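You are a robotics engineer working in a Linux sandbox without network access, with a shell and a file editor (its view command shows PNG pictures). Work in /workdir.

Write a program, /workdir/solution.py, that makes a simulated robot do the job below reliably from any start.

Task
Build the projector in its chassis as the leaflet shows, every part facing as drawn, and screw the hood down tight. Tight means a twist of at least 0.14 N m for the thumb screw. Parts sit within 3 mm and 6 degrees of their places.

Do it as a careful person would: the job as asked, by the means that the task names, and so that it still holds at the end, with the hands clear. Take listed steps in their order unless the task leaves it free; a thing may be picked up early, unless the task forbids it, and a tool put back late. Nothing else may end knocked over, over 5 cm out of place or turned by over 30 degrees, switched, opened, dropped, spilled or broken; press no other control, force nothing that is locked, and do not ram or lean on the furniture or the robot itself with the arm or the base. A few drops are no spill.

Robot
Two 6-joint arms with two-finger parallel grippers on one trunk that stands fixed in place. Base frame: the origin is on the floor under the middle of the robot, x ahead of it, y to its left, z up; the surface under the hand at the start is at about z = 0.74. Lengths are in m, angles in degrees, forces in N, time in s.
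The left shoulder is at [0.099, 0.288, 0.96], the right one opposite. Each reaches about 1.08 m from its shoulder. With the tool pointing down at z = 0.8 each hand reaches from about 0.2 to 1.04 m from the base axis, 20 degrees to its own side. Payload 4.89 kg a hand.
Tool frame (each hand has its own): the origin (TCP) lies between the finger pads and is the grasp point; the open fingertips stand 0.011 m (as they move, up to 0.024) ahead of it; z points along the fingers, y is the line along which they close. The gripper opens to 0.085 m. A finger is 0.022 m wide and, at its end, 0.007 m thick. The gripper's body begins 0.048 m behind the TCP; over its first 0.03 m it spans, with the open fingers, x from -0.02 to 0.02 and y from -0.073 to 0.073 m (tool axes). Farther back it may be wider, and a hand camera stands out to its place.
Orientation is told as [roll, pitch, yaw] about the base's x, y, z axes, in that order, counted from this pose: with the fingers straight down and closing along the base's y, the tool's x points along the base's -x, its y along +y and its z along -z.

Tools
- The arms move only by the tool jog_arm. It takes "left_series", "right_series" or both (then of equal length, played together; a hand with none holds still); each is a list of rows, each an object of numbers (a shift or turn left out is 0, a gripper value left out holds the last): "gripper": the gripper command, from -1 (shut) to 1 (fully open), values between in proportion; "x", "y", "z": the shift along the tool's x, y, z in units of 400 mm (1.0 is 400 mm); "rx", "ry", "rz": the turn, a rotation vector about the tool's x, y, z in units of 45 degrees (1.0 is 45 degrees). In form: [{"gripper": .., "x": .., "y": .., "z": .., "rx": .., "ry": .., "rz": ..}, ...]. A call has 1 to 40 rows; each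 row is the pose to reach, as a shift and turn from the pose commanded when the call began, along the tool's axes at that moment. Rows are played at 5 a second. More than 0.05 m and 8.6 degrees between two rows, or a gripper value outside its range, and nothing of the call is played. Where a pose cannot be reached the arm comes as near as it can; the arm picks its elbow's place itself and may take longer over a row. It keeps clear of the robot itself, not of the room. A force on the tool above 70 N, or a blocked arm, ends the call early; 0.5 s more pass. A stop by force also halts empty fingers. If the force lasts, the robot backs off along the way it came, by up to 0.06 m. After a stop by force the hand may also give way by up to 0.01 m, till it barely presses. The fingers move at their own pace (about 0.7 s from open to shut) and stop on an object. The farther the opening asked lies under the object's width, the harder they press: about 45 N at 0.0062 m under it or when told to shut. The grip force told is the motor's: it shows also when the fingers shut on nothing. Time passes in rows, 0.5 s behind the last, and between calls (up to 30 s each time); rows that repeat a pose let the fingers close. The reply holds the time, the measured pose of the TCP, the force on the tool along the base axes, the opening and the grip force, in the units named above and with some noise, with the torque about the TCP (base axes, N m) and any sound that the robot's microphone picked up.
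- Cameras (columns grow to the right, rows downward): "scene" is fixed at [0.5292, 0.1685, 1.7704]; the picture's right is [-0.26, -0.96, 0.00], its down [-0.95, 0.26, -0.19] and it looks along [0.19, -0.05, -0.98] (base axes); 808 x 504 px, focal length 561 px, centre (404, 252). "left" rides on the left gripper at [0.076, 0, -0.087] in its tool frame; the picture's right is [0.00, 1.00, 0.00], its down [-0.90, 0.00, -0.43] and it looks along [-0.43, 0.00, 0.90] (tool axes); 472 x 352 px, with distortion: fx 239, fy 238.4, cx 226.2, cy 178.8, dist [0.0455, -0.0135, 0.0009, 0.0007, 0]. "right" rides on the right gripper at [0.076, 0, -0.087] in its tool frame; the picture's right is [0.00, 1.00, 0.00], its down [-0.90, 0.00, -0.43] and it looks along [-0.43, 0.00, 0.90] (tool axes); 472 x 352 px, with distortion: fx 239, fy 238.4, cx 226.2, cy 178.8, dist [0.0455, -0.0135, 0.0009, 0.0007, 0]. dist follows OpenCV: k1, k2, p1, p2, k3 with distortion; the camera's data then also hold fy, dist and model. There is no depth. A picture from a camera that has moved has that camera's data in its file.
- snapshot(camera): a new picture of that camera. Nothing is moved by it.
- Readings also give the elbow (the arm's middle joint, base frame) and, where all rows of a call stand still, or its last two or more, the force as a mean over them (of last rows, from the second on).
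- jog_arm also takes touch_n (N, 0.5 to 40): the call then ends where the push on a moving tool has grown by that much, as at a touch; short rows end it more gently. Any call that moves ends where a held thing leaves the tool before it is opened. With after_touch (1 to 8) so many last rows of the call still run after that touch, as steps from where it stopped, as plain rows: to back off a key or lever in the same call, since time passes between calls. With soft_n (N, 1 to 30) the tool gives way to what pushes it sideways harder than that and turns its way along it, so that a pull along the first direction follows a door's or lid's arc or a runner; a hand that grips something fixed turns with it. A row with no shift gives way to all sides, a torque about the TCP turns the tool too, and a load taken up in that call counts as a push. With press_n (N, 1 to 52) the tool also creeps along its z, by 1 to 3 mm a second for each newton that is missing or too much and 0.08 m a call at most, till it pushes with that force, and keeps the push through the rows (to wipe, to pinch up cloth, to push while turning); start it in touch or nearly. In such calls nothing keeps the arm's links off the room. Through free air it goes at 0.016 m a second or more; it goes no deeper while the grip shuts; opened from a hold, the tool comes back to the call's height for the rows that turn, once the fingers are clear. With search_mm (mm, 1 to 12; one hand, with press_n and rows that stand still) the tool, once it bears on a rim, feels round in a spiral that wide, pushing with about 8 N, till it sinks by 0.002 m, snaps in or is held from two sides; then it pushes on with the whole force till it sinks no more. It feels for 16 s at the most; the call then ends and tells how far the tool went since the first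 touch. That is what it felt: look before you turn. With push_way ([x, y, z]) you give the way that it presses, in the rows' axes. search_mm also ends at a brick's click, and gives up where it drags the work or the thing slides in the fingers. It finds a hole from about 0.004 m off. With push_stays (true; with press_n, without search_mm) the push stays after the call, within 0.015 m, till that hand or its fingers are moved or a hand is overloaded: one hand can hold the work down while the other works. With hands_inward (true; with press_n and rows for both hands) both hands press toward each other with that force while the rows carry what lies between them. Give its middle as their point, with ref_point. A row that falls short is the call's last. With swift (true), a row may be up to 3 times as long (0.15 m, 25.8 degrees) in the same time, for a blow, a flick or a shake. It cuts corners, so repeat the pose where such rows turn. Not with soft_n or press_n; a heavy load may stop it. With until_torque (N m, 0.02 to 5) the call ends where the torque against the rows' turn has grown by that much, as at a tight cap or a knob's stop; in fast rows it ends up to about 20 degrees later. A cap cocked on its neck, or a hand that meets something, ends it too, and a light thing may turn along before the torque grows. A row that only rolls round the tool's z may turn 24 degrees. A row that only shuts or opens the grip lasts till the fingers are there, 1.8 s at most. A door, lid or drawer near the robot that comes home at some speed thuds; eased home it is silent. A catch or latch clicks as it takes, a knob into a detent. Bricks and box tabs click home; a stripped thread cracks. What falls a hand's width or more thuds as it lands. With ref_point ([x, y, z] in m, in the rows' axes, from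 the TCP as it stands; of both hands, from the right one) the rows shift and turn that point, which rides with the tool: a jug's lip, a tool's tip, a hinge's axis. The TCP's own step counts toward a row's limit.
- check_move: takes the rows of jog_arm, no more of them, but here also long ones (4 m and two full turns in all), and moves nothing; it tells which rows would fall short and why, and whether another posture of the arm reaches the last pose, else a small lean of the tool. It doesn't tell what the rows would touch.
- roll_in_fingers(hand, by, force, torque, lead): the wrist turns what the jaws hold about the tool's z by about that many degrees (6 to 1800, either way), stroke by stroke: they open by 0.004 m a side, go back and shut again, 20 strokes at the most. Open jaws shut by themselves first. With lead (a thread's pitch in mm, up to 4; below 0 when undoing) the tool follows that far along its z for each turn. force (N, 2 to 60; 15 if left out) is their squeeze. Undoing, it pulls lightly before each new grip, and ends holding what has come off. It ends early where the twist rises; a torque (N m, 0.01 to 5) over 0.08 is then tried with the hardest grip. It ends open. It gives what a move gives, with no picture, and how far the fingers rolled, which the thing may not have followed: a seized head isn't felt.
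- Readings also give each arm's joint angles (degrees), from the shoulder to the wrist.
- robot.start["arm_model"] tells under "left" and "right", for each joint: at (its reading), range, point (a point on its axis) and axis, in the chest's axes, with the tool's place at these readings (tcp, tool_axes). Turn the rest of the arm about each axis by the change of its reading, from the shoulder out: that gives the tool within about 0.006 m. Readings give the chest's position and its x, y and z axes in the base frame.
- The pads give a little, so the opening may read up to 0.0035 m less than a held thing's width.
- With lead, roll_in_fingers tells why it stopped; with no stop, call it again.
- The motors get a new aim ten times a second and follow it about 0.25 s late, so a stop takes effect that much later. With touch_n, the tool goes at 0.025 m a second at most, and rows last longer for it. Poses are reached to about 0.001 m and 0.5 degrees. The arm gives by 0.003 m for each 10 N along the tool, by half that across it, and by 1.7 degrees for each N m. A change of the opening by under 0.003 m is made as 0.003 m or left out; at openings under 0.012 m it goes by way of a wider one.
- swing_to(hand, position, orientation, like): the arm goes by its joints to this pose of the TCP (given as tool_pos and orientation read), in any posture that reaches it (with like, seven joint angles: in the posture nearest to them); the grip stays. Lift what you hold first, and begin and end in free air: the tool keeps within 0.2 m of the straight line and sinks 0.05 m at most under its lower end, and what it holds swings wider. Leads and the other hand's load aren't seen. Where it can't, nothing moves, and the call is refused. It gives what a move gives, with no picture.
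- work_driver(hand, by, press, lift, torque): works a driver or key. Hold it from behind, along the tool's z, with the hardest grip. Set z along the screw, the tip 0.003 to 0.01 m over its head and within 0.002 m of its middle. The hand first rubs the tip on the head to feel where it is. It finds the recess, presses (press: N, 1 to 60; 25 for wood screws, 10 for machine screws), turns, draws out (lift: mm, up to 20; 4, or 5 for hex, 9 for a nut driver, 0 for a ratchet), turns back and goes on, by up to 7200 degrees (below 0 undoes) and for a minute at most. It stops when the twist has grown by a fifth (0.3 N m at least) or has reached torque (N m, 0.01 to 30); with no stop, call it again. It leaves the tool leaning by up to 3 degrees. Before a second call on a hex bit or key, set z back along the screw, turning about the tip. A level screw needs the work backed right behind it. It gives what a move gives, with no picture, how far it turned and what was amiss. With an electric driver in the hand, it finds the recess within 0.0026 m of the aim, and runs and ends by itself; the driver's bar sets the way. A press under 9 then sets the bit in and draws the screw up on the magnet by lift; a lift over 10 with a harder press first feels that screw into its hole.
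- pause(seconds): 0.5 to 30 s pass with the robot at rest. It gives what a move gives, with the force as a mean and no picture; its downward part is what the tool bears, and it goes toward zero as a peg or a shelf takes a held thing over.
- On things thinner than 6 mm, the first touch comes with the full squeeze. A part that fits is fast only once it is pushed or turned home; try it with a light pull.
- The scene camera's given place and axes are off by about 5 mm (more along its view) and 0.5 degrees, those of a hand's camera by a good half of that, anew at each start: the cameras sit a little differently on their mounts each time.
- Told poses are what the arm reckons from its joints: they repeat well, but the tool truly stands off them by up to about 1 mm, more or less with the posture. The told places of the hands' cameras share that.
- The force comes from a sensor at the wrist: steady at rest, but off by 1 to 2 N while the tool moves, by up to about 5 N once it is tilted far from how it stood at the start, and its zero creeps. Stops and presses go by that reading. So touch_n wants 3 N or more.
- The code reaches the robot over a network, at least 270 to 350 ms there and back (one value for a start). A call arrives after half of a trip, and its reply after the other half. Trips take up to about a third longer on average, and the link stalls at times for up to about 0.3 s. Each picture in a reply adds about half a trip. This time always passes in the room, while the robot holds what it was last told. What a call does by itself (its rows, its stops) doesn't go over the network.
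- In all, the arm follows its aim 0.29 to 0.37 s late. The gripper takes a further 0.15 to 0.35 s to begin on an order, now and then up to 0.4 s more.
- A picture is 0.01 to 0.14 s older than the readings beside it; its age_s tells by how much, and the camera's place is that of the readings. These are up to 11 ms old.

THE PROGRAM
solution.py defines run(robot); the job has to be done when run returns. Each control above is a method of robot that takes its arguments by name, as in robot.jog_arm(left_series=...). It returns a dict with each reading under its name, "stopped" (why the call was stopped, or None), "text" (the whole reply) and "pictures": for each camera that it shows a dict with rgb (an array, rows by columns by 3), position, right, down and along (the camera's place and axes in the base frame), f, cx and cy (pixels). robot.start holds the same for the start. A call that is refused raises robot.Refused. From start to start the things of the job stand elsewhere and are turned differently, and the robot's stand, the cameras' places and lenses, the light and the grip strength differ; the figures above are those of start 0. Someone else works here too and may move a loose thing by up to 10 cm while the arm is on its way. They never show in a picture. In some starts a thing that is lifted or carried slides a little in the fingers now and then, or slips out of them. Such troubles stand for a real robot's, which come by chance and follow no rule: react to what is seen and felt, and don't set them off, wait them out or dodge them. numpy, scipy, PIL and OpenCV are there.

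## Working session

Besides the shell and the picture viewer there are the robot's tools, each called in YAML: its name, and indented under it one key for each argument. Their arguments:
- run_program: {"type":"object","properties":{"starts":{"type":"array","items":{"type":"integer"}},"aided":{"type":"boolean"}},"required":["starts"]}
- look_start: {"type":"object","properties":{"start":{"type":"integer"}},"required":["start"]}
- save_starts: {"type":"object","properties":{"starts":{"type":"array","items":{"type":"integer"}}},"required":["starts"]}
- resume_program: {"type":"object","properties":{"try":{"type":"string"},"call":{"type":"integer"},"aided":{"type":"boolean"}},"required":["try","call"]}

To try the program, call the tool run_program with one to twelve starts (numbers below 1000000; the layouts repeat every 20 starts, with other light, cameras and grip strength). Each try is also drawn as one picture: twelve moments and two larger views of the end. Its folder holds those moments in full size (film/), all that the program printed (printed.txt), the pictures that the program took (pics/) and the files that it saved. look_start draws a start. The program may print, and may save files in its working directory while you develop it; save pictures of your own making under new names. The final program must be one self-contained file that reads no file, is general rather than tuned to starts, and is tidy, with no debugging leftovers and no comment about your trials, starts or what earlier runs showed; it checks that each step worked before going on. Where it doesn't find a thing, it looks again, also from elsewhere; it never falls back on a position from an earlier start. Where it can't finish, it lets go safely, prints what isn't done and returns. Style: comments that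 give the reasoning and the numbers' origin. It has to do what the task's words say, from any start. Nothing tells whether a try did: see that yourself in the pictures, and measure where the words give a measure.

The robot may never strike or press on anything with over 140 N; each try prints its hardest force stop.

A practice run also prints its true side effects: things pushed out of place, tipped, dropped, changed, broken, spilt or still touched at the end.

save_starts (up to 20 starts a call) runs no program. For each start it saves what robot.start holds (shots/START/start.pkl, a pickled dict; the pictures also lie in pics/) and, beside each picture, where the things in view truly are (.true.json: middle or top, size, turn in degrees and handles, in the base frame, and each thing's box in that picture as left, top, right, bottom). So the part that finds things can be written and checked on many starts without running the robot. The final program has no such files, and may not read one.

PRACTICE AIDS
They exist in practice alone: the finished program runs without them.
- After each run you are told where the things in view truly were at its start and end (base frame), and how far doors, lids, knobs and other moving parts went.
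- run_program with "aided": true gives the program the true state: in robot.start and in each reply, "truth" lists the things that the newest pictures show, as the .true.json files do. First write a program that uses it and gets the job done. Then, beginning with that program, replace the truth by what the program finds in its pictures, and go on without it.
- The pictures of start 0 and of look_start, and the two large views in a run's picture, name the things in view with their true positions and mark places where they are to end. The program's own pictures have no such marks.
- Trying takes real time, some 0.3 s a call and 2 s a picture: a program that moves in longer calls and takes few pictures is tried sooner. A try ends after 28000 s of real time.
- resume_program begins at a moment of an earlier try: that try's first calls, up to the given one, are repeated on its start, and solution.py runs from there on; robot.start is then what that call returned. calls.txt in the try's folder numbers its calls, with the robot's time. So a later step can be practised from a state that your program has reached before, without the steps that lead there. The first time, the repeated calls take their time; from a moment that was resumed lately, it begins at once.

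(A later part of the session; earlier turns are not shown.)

View /workdir/dev/out/m.png

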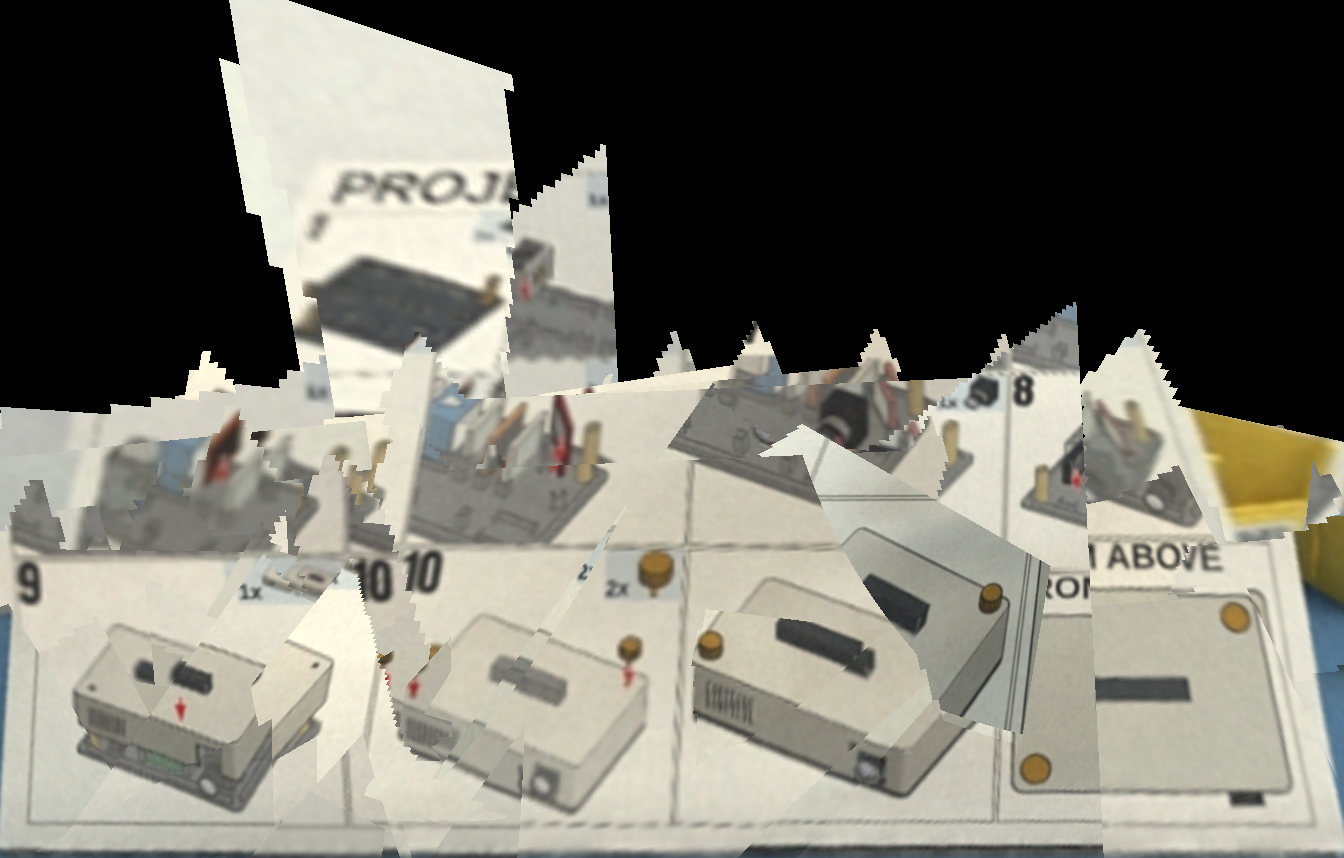

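```bash
cd /workdir/dev; ls; wc -l src/*; ls ../runs | tail -12
```

```text
ba.py
brief
build.py
cal1.py
cal4l.npy
calls.py
chassis_fit.pkl
ed.py
errs.py
g1.py
g2.py
g3.py
h1.py
harness.py
ho1.py
ho2.py
last1.py
last2.py
learn.py
learn2.py
lf.py
lg
lib0.py
m1.py
meas1.py
meas2.py
meas_core.py
mont.py
mounts19.npy
off.py
ortho.py
out
plan1.py
plan2.py
replay.py
s1.py
s2.py
s3.py
sc1.py
sc2.py
sc3.py
slips.py
sol.py
src
sv.py
t1.py
t2.py
tc.py
zoom.py
    21 src/00_head.py
   220 src/10_geometry.py
   274 src/20_things.py
   351 src/30_vision.py
   334 src/40_space.py
   207 src/50_arm.py
   262 src/60_scout.py
   253 src/70_builder.py
  1922 total
018_start68
018_start73
018_start76
018_start79
019_start26
019_start28
019_start32
019_start34
019_start39
019_start64
019_start67
019_start70
```

```bash
cd /workdir/dev; cat src/00_head.py src/10_geometry.py src/20_things.py
```

```text
"""Builds the projector of the leaflet in its chassis and screws the hood down.

The program knows what each thing looks like, as a few convex solids with their colours,
but not where it is. It finds the things with the hand cameras: first by colour, then to a
fraction of a millimetre by their edges. Each part is then brought to its seat by one loop:
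look where it is, plan a grip that suits both that place and the seat, carry it, and look
again. The same loop serves when a part has been moved, has slipped out of the fingers, or
has to be put down and taken anew because no single grip will do.

Lengths are in mm and angles in degrees, except in the calls to the robot.
"""
import itertools
from collections import namedtuple
from contextlib import suppress
from functools import cached_property, lru_cache

import cv2
import numpy as np
from scipy.optimize import linear_sum_assignment
from scipy.spatial import ConvexHull, cKDTree
from scipy.spatial.transform import Rotation
X, Y, Z = np.eye(3)
LOT = np.random.default_rng(0)


# ---------------------------------------------------------------------------
# Poses (4 x 4 matrices) and shapes
# ---------------------------------------------------------------------------

def pose(at=(0, 0, 0), turn=(0, 0, 0)):
    """The pose with this origin and this rotation vector, or a stack of such poses."""
    at, turn = np.broadcast_arrays(at, turn)
    result = np.tile(np.eye(4), at.shape[:-1] + (1, 1))
    result[..., :3, :3] = Rotation.from_rotvec(np.array(turn, float), degrees=True).as_matrix()
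    result[..., :3, 3] = at
    return result


def inverse(frame):
    return np.linalg.inv(frame)


def carry(frame, points):
    """Points given in a frame, in that frame's parent."""
    return np.asarray(points) @ frame[:3, :3].T + frame[:3, 3]


def carry_each(frames, points):
    """The same for a stack of frames: one row of points for each."""
    return points @ frames[:, :3, :3].transpose(0, 2, 1) + frames[:, None, :3, 3]


def moved(frame, shift=(0, 0, 0), turn=(0, 0, 0)):
    """A pose shifted along, and turned in place about, its parent's axes."""
    result = pose(frame[..., :3, 3] + shift, turn)
    result[..., :3, :3] = result[..., :3, :3] @ frame[..., :3, :3]
    return result


def difference(start, end):
    """The shift and turn with which `moved` takes start to end."""
    turn = Rotation.from_matrix(end[:3, :3] @ start[:3, :3].T).as_rotvec(degrees=True)
    return end[:3, 3] - start[:3, 3], turn


def apart(start, end):
    """The distance and the angle between two poses."""
    return tuple(float(np.linalg.norm(v)) for v in difference(start, end))


def unit(vectors):
    return vectors / np.maximum(np.linalg.norm(vectors, axis=-1, keepdims=True), 1e-9)


def angle(a, b):
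    return np.degrees(np.arccos(np.clip(np.sum(unit(a) * unit(b), axis=-1), -1, 1)))


def turn_onto(a, b):
    """The shortest rotation vector that takes direction a to direction b."""
    axis = np.cross(a, b)
    if np.linalg.norm(axis) < 1e-9:
        axis = np.cross(a, np.eye(3)[np.argmin(np.abs(a))])
    return unit(axis) * angle(a, b)


class Solid:
    """The convex hull of some corners, in one paint."""

    def __init__(self, corners, paint):
        self.corners = np.asarray(corners, float)
        self.paint = paint

    def at(self, frame):
        return Solid(carry(frame, self.corners), self.paint)

    @cached_property
    def faces_and_edges(self):
        """Face planes, and edges as (corner, corner, face, face)."""
        hull = ConvexHull(self.corners)
        planes, face = np.unique(hull.equations.round(4) + 0.0, axis=0, return_inverse=True)
        edges = [(*np.delete(hull.simplices[i], k), face[i], face[j])
                 for i, row in enumerate(hull.neighbors) for k, j in enumerate(row)
                 if face[i] < face[j]]
        return planes, np.array(edges)


def span(size):
    """A pair is taken as it is, a number as a width about zero."""
    return (-size / 2, size / 2) if np.isscalar(size) else size


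def prism(outline, heights, paint, axis=2):
    """An outline drawn out along an axis; it is given in the two axes that follow that one."""
    return Solid(np.roll([(h, *p) for h in span(heights) for p in outline], axis, axis=1), paint)


def box(x, y, z, paint):
    return prism(list(itertools.product(span(x), span(y))), z, paint)


def rod(radius, heights, paint, centre=(0, 0), axis=2, sides=20):
    turns = np.arange(sides) * 2 * np.pi / sides
    return prism(np.c_[np.cos(turns), np.sin(turns)] * radius + centre, heights, paint, axis)


def slab(length, width, radius, heights, paint):
    """A box whose upright edges are rounded."""
    turns = np.radians([0, 22.5, 45, 67.5, 90])
    arc = np.c_[np.cos(turns), np.sin(turns)] * radius + (length / 2 - radius, width / 2 - radius)
    return prism(np.vstack([arc * s for s in itertools.product((1, -1), repeat=2)]), heights, paint)


def all_round(count):
    """Directions spread evenly over the sphere, along a spiral with the golden angle."""
    z = 1 - (2 * np.arange(count) + 1) / count
    turn = np.arange(count) * np.pi * (3 - 5 ** 0.5)
    return np.c_[np.sqrt(1 - z ** 2) * np.cos(turn), np.sqrt(1 - z ** 2) * np.sin(turn), z]


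def rays_onto(eye, target, radius, count):
    """A square of rays, so many a side, that covers a ball round the target."""
    steps = np.linspace(-radius, radius, count)
    grid = np.stack(np.meshgrid(steps, steps, [0]), axis=-1).reshape(-1, 3)
    return unit(carry(pose(target, turn_onto(Z, eye - target)), grid) - eye)


SIGHT_LINES = cKDTree(all_round(150))
ASPECT_POINTS = 96
Edges = namedtuple('Edges', 'points tangents normals crease')
Aspects = namedtuple('Aspects', 'points normals paints area')


class Shape:
    """A rigid body made of solids."""

    def __init__(self, solids, spacing=1.5):
        self.solids = solids
        self.spacing = spacing
        self.corners = np.vstack([s.corners for s in solids])
        self.radius = np.linalg.norm(self.corners, axis=1).max()
        self.middles = np.array([s.corners.mean(axis=0) for s in solids])
        self.radii = np.array([np.linalg.norm(s.corners - m, axis=1).max()
                               for s, m in zip(solids, self.middles)])

    @cached_property
    def edges(self):
        """Points along all edges, each with its edge's direction and its two faces' normals."""
        rows = []
        for solid in self.solids:
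            planes, edges = solid.faces_and_edges
            for i, j, left, right in edges:
                a, b = solid.corners[[i, j]]
                count = max(1, round(np.linalg.norm(b - a) / self.spacing))
                rows += [(a + (b - a) * (k + 0.5) / count, b - a, planes[left, :3], planes[right, :3])
                         for k in range(count)]
        rows = np.array(rows)
        # The facets of a round surface meet at under 35 degrees; they only show as its outline.
        return Edges(rows[:, 0], unit(rows[:, 1]), rows[:, 2:], angle(rows[:, 2], rows[:, 3]) > 35)

    @cached_property
    def skin(self):
        """Points all over the surface, at most two spacings apart."""
        step = 2 * self.spacing
        points = []
        for solid in self.solids:
            axes = [np.linspace(low, high, int(np.ceil((high - low) / step)) + 1)
                    for low, high in zip(solid.corners.min(axis=0), solid.corners.max(axis=0))]
            grid = np.stack(np.meshgrid(*axes), axis=-1).reshape(-1, 3)
            planes = solid.faces_and_edges[0]
            heights = grid @ planes[:, :3].T + planes[:, 3]
            face, height = heights.argmax(axis=1), heights.max(axis=1)
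            near = (height > -0.7 * step) & (height < 0.3 * step)
            points.append((grid - height[:, None] * planes[face, :3])[near])
        return np.vstack(points)

    @cached_property
    def aspects(self):
        """From each of SIGHT_LINES: evenly spread points of what shows, and its area."""
        rows, count = [], 40
        for line in SIGHT_LINES.data:
            eye = 20 * self.radius * line
            rays = rays_onto(eye, np.zeros(3), self.radius, count)
            hits = cast(eye, rays, [(self, pose())])
            found = np.flatnonzero(hits.body == 0)
            some = LOT.permutation(found[np.linspace(0, len(found) - 1, ASPECT_POINTS).astype(int)])
            rows.append((eye + rays[some] * hits.distance[some, None], hits.normal[some],
                         hits.paint[some], len(found) * (2 * self.radius / (count - 1)) ** 2))
        return Aspects(*map(np.array, zip(*rows)))


Hits = namedtuple('Hits', 'distance body paint normal')


def cast(eye, rays, bodies):
    """What unit rays from one point hit first among (shape, pose) pairs."""
    count = len(rays)
    hits = Hits(np.full(count, np.inf), np.full(count, -1), np.zeros(count, int), np.tile(Z, (count, 1)))
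    for number, (shape, frame) in enumerate(bodies):
        start = carry(inverse(frame), eye)
        near = np.flatnonzero(start @ start - (rays @ (frame[:3, 3] - eye)) ** 2 < shape.radius ** 2)
        if not len(near):
            continue
        local = rays[near] @ frame[:3, :3]
        for solid, middle, radius in zip(shape.solids, shape.middles - start, shape.radii):
            some = np.flatnonzero((local @ middle) ** 2 > middle @ middle - radius ** 2)
            if not len(some):
                continue
            planes = solid.faces_and_edges[0]
            slope = planes[:, :3] @ local[some].T + 1e-12
            reach = -(planes[:, :3] @ start + planes[:, 3])[:, None] / slope
            entries = np.where(slope < 0, reach, -np.inf)
            entry = entries.max(axis=0)
            hit = ((entry > 0) & (entry < np.where(slope > 0, reach, np.inf).min(axis=0))
                   & (entry < hits.distance[near[some]]))
            index = near[some[hit]]
            hits.distance[index] = entry[hit]
            hits.body[index] = number
            hits.paint[index] = PAINT_NUMBER[solid.paint]
            hits.normal[index] = planes[entries[:, hit].argmax(axis=0), :3] @ frame[:3, :3].T
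    return hits
# ---------------------------------------------------------------------------
# What the things look like
# ---------------------------------------------------------------------------

# Colours are those of pictures scaled so that the table has its colour below. Each paint has two
# tints: for faces that look up, and for upright ones, which get less light. A tint is the usual
# RGB and the scatter of its `looks`. A mirror may show anything, so its paint counts as unknown.
PAINTS = {
    'unknown': ((100, 100, 100, 1.00, 0.50, 0.50), (100, 100, 100, 1.00, 0.50, 0.50)),
    'table': ((90, 130, 160, 0.18, 0.04, 0.02), (90, 130, 160, 0.18, 0.04, 0.02)),
    'gripper': ((50, 50, 50, 0.50, 0.06, 0.02), (43, 44, 42, 0.50, 0.06, 0.02)),
    'yellow': ((194, 160, 70, 0.16, 0.10, 0.04), (128, 106, 47, 0.26, 0.25, 0.08)),
    'bin': ((170, 140, 50, 0.35, 0.15, 0.05), (150, 120, 40, 0.35, 0.15, 0.05)),
    'chassis': ((75, 78, 78, 0.22, 0.04, 0.02), (42, 44, 44, 0.35, 0.04, 0.02)),
    'brass': ((160, 132, 50, 0.32, 0.25, 0.09), (85, 66, 22, 0.36, 0.28, 0.10)),
    'steel': ((188, 192, 185, 0.27, 0.07, 0.02), (78, 90, 98, 0.33, 0.17, 0.03)),
    'between fins': ((60, 63, 62, 0.60, 0.12, 0.03), (50, 54, 55, 0.65, 0.12, 0.03)),
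    'dark': ((32, 35, 37, 0.50, 0.10, 0.03), (32, 35, 37, 0.50, 0.10, 0.03)),
    'white': ((235, 238, 225, 0.18, 0.04, 0.02), (140, 145, 139, 0.32, 0.07, 0.02)),
    'print': ((200, 200, 184, 0.30, 0.04, 0.02), (200, 200, 184, 0.30, 0.04, 0.02)),
    'black': ((66, 69, 69, 0.23, 0.04, 0.02), (31, 34, 37, 0.23, 0.11, 0.02)),
    'grey': ((97, 101, 102, 0.25, 0.04, 0.02), (67, 70, 69, 0.27, 0.06, 0.02)),
    'blue': ((84, 130, 191, 0.18, 0.06, 0.02), (42, 74, 118, 0.24, 0.11, 0.02)),
    'orange': ((215, 126, 63, 0.16, 0.14, 0.05), (114, 62, 25, 0.29, 0.21, 0.08)),
    'red': ((179, 75, 65, 0.16, 0.12, 0.07), (100, 38, 26, 0.24, 0.18, 0.11)),
    'green': ((62, 118, 76, 0.16, 0.09, 0.07), (40, 67, 37, 0.22, 0.20, 0.08)),
    'ribbed': ((170, 170, 160, 0.25, 0.08, 0.03), (92, 95, 87, 0.30, 0.10, 0.03)),
    'screen': ((60, 48, 25, 0.35, 0.20, 0.09), (33, 26, 15, 0.28, 0.30, 0.08)),
    'led': ((230, 200, 60, 0.20, 0.20, 0.07), (140, 122, 40, 0.30, 0.35, 0.12)),
}
PAINT_NUMBER = {name: number for number, name in enumerate(PAINTS)}
UNKNOWN = PAINT_NUMBER['unknown']
TINT_COLOURS, TINT_SCATTER = np.hsplit(np.vstack(list(PAINTS.values())).astype('f4'), 2)

# All sizes below were measured in close pictures and agree with the gripper's readings.
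# Edges are a little rounded, which makes a block look this much smaller than it is.
ROUNDING = 0.5
FLOOR = 10          # the chassis floor over the table, as it lies in its jig
POSTS = ((85, 52), (-85, -52))
RACK_FLOOR, RACK_SLOTS = 4.7, (-80, -40, 0, 40, 80)
HOOD_HEIGHT = 51
PITCH, THREAD_LENGTH = 0.8, 5       # M5; a screw drops into its post till this much is left to turn
HEAD_WIDTH = 22
SCREW_HOME = HOOD_HEIGHT / 2 + 9    # the middle of a tight screw's head over that of the hood

# The seats in the chassis: place, turn, the part's foot and the height of the guides round it.
# The light goes along +x from the lamp to the mirror, and from there along -y through the lens.
SEATS = {
    'lamp': ((-76, 28), 0, (28, 44), 10),
    'funnel': ((-39, 28), 0, (32, 46), 10),
    'first fresnel lens': ((-6, 28), 0, (5, 52), 16),
    'second fresnel lens': ((36, 28), 0, (5, 52), 16),
    'picture panel': ((15, 28), 0, (5, 52), 16),
    'mirror': ((68, 28), 45, (5, 52), 16),
    'lens unit': ((68, -40), 0, (32, 28), 8),
    'board': ((2, -46), 90, (5, 56), 16),
    'fan': ((-56, -34), 0, (12, 40), 10),
}


def block(size, paint):
    return box(*(np.array(size) - ROUNDING), paint)


def guides(frame, foot, height, play, paint):
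    """The two U-shaped guides, with chamfered mouths, that hold the ends of a part."""
    wall, arm, chamfer = 2.5, 5.6, (1.2, 2.5)
    x, y = np.array(foot) / 2 + play

    def section(inner, side):
        return np.array([(inner, 0), (inner + wall, 0), (inner + wall, height),
                         (inner + chamfer[0], height), (inner, height - chamfer[1])]) * (side, 1)

    solids = []
    for end in (1, -1):
        solids.append(prism(section(y, end), 2 * (x + wall), paint, axis=0))
        solids += [prism(section(x, side)[:, ::-1], (end * (y - play - arm), end * (y + wall)), paint, axis=1)
                   for side in (1, -1)]
    return [solid.at(frame) for solid in solids]


def framed(paint, *pane):
    """A plate of 5 x 52 x 44: a pane in a frame of 5 mm bars."""
    return [*pane, *(box(4.7, 51.7, (17 * s, 21.85 * s), paint) for s in (1, -1)),
            *(box(4.7, (21 * s, 25.85 * s), 43.7, paint) for s in (1, -1))]


def turns_about(axis, count):
    return pose(turn=np.outer(np.arange(count) * 360 / count, axis))


HALF_TURNS = pose(turn=[0 * Z, 180 * Z, 180 * X, 180 * Y])
QUARTER_TURNS = pose(turn=Rotation.create_group('O').as_rotvec(degrees=True))
ALL_SIDES = (Z, -Z, X, -X, Y, -Y)

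# A way to grip: between the two faces of a box (centre, size) that lie across one axis,
# of which the pads have to cover at least so many square millimetres.
Clamp = namedtuple('Clamp', 'axis size centre cost cover', defaults=((0, 0, 0), 0, 8))


class Kind:
    """A sort of thing.

    `alike` are the turns that leave it looking the same, `sides` the directions in it that can
    point up while it rests on the table; the first one does when it stands as it should, and
    the first `steady` of them are fit to put it down on.
    """

    def __init__(self, solids, alike=HALF_TURNS[:1], sides=(Z,), clamps=(), spacing=1.5, steady=6):
        self.shape = Shape(solids, spacing)
        self.alike = alike
        self.sides, self.steady = np.array(sides), steady
        self.clamps = clamps

    def resting(self, side):
        """Its pose on a table at z = 0 with that side up."""
        return pose(-Z * (self.shape.corners @ side).min(), turn_onto(side, Z))


def block_kind(solids, size, costs, alike=HALF_TURNS[:1]):
    """A part that can lie on any side and be gripped across any axis."""
    return Kind(solids, alike, ALL_SIDES, [Clamp(axis, size, cost=cost) for axis, cost in enumerate(costs)])


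# The jig is known by the dark chassis in it, for which a patch stands in till that has been found.
JIG = Kind([slab(244, 168, 8, (0, 6), 'yellow'), box(196, 130, (6, 9), 'chassis'),
            *(box(219, (71 * s, 76.5 * s), (6, 10), 'yellow') for s in (1, -1)),
            *(box((104 * s, 109.5 * s), (39.5 * t, 76.5 * t), (6, 10), 'yellow')
              for s in (1, -1) for t in (1, -1)),
            *(rod(4, (6, 9), 'steel', (115 * s, 0)) for s in (1, -1))],
           HALF_TURNS[:2], spacing=3)
CHASSIS = Kind([slab(204, 138, 7.6, (6, FLOOR), 'chassis'),
                *(box(180, (62.5 * s, 63.7 * s), (FLOOR, 17), 'chassis') for s in (1, -1)),
                *(box((95.4 * s, 96.6 * s), 112, (FLOOR, 17), 'chassis') for s in (1, -1)),
                *(rod(6.5, (FLOOR, 58), 'brass', post) for post in POSTS),
                *(rod(3.8, (57, 58.02), 'dark', post) for post in POSTS),
                *(guide for place, turn, foot, height in SEATS.values()
                  for guide in guides(pose((*place, FLOOR), turn * Z), foot, height, 0.5, 'chassis'))],
               spacing=2.5)
RACK = Kind([slab(200, 72, 4, (0, RACK_FLOOR), 'yellow'),
             *(guide for x in RACK_SLOTS
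               for guide in guides(pose((x, 0, RACK_FLOOR)), (5, 56 if x == 80 else 52), 12.2, 0.8, 'yellow'))],
            spacing=2.5)
# The rack as it is first met, with plates in it that have yet to be told apart.
FULL_RACK = Kind(RACK.shape.solids + [box((x - 2.5, x + 2.5), 52, (RACK_FLOOR, 48), 'unknown') for x in RACK_SLOTS],
                 HALF_TURNS[:2], spacing=2.5)
STAND = Kind([slab(80, 32, 4, (0, 3), 'yellow'),
              *(rod(7, (3, 19), 'yellow', (x, 0)) for x in (25, -25)),
              *(rod(3, (18, 19.02), 'dark', (x, 0)) for x in (25, -25))], HALF_TURNS[:2])
LEAFLET = Kind([prism([(-96, 0), (96, 0), (48, 264)], 420, 'print', axis=0)], spacing=6)
BIN = Kind([prism([(0, -70), (0, 70), (65, 70), (65, -40), (33, -70)], 95, 'bin', axis=1)], spacing=4)

# The parts have their origin in the middle and their axes as they stand in an unturned seat.
LAMP = block_kind([box((8, 13.7), 43.6, 42, 'steel'), box((-12.5, 8), 42, 39, 'dark'),
                   *(box((-14, 8), (y - 1, y + 1), 42, 'steel') for y in range(-21, 22, 6)),
                   box((13, 14), 18, (-7.8, 10.2), 'white'), rod(6.2, (13, 14.2), 'led', (0, 1.2), axis=0)],
                  (28, 44, 42), (0.3, 0, 0.3))
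FUNNEL = block_kind([block((32, 46, 43), 'blue'),
                     prism([(-9, 9), (-9, -9), (11.2, 0)], (21, 21.5), 'white'),
                     box((15, 15.8), 42, (-18, 18.3), 'white'), box((-15, -15.8), 15, (-7.2, 8.7), 'white')],
                    (32, 46, 43), (0.6, 0, 0.1))
# Plates are best taken by their edges: that spares the pane and shows it to the hand's camera.
PLATE = (5, 52, 44), (0.5, 0, 0.1)
FRESNEL = block_kind(framed('white', box(3, 48, 40, 'ribbed')), *PLATE, HALF_TURNS)
PANEL = block_kind(framed('orange', box(3, 48, 40, 'screen')), *PLATE, HALF_TURNS)
MIRROR = block_kind(framed('red', box((0, 1.5), 48, 40, 'red'), box((-1.5, 0), 48, 40, 'unknown')),
                    *PLATE, HALF_TURNS[[0, 2]])
CHIPS = (((-16, -2), (-4, 10.5)), ((5, 15), (4, 10.5)), ((6, 14), (-9, -0.5)), ((-18, -2), (-14, -9.5)))
BOARD = block_kind([box(4.7, 55.7, 39.7, 'green'), *(box((2, 2.6), y, z, 'black') for y, z in CHIPS)],
                   (5, 56, 40), (0.5, 0, 0.1))
LENS = Kind([block((31.8, 28, 41), 'black'), rod(11.7, (-13, -38), 'black', (1.5, 0), axis=1),
             rod(11, (13, 13.8), 'dark', (1.5, 0), axis=1)],
            sides=(Z, -Z, X, -X, -Y),
            clamps=[Clamp(0, (32, 28, 41)), Clamp(2, (32, 28, 41), cost=0.1),
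                    Clamp(1, (22, 52, 22), (0, -12, 1.5), 0.4)])
FAN = block_kind([block((12, 40, 40), 'black'), rod(18, 11.6, 'dark', axis=0), rod(7.5, 12, 'grey', axis=0)],
                 (12, 40, 40), (0.5, 0, 0),
                 np.vstack([turns_about(X, 4) @ half for half in HALF_TURNS[:2]]))
HOOD = Kind([slab(203.3, 137.4, 7.1, 50.8, 'white'), box(78, 14.4, (25, 43.2), 'grey'),
             *(rod(2.9, (25, 25.42), 'dark', post) for post in POSTS),
             box((54.3, 81.5), (-68, -68.72), (-25.4, 11), 'dark'),
             *(box((x - 0.9, x + 1.4), (-68, -68.72), (-12.5, 12.7), 'dark') for x in range(-78, -35, 6))],
            clamps=[Clamp(1, (80, 16, 18), (0, 0, 34.5))], spacing=2.5)
# A screw's origin is the middle of its head. It may rest on its rim, on its head, or on rim and tip.
# It is held by its rim, or end to end; then it springs away unless the pads cover all round its axis.
SCREW = Kind([rod(10.7, 11.6, 'brass'), rod(5.8, (-9, -5), 'brass'), rod(2.1, (-22, -9), 'brass')],
             turns_about(Z, 24), (X, -Z, unit(np.array([1.8, 0, 1]))),
             [Clamp(1, (6, HEAD_WIDTH, 12)), Clamp(2, (6, 6, 28), (0, 0, -8), 0.5, 36)],
             spacing=1, steady=1)


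# How much reason there is to look for a thing again.
UNDISTURBED, MAYBE_MOVED, ASTRAY = range(3)


class Thing:
    def __init__(self, name, kind, holder=None, seat=None):
        self.name, self.kind, self.shape = name, kind, kind.shape
        self.holder, self.seat = holder, seat   # what it belongs in, and its pose there
        self.pose = None        # where it was last known to be, in the base frame
        self.state = UNDISTURBED
        self.tumbled = False    # whether it has fallen, and no picture has shown since which side is up
        self.seated = self.tight = False
        self.alarms = 0         # how often a picture has missed it in its place
        self.asides = 0         # how often it was to be moved aside
        self.mishaps = []       # the grips that have failed on it


# ---------------------------------------------------------------------------
# What the robot looks like
# ---------------------------------------------------------------------------

WIDE_OPEN = 85
PAD_WIDTH, PAD_LENGTH = 22, 37.5
CAMERA_AT = np.array([76, 0, -87])


def fingertip(gap):
    """How far the fingertips stand ahead of the TCP; they swing on links of 57.5 mm."""
    return np.sqrt(57.5 ** 2 - (gap / 2 - 5.6) ** 2) - 33


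@lru_cache(None)
def gripper(gap, gape=0):
    """The fingers and the rest of the hand, with the room that they take in opening by `gape` a side."""
    inner, outer, tip = gap / 2, gap / 2 + gape, fingertip(gap)
    root = tip - PAD_LENGTH
    knuckle = np.array([(inner + 1, root), (outer + 14, root), (outer + 28, root - 5.5), (outer + 31, root - 10.5),
                        (61, -65), (66, -92), (35, -95), (7, -85)])
    fingers, body = [], []
    for s in (1, -1):
        fingers += [box(PAD_WIDTH, (s * inner, s * (outer + 7.5)), (root, tip), 'gripper'),
                    box(14, (s * (outer + 7.5), s * (outer + 13.5)), (root, tip - 6), 'gripper')]
        body.append(prism(knuckle * (s, 1), 36, 'gripper', axis=0))
    body += [prism([(21, -48), (-21, -48), (40, -100), (-40, -100)], 30, 'gripper', axis=0),
             rod(38, (-125, -100), 'gripper', sides=12), box((-56, -28), 40, (-120, -82), 'gripper')]
    camera = [box((60, 96), 26, (-116, -80), 'gripper'), box((30, 60), 26, (-125, -100), 'gripper')]
    return Hand(Shape(fingers, 2), Shape(body + camera, 6), Shape(fingers + body))


Hand = namedtuple('Hand', 'fingers body in_view')
Posture = namedtuple('Posture', 'stretch roll possible links')
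FULL_STRETCH = 817      # upper arm and forearm, from the arm model
LINK_RADIUS = 58


def shoulder_of(side):
    return np.array([60, 420 * side, 960])


def posture(side, tools):
    """How the left (side 1) or right (-1) arm stands for a stack of tool poses.

    The lengths are those of the arm model: the wrist lies 242 behind the TCP, 100 from the
    joint before it, and 134 beside the plane of the upper arm and forearm.
    """
    shoulder = shoulder_of(side)
    along = tools[:, :3, 2]
    wrist = tools[:, :3, 3] - 242 * along - shoulder
    radius = np.maximum(np.hypot(wrist[:, 0], wrist[:, 1]), 135)
    heading = np.arctan2(wrist[:, 1], wrist[:, 0]) + side * np.arcsin(134 / radius)
    across = np.c_[-np.sin(heading), np.cos(heading), 0 * heading]
    link = unit(np.cross(along, across))
    joint = wrist - 100 * link
    forearm = joint + 134 * side * across
    stretch = np.linalg.norm(forearm, axis=1)
    roll = side * np.degrees(np.arctan2(-np.sum(link * tools[:, :3, 1], axis=1),
                                        -np.sum(link * tools[:, :3, 0], axis=1)))
    # The last joint ends at 175 degrees; an arm drawn in too far would meet itself or the trunk.
    possible = ((stretch < FULL_STRETCH - 3) & (np.abs(roll) < 171)
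                & (np.hypot(forearm[:, 0], forearm[:, 1]) > 215) & (wrist[:, 0] > 220))
    links = np.stack([wrist + 90 * along, wrist + 45 * along, wrist, joint, (joint + forearm) / 2,
                      *(forearm * share for share in (1, 0.88, 0.76))], axis=1)
    return Posture(stretch, roll, possible, links + shoulder)
```

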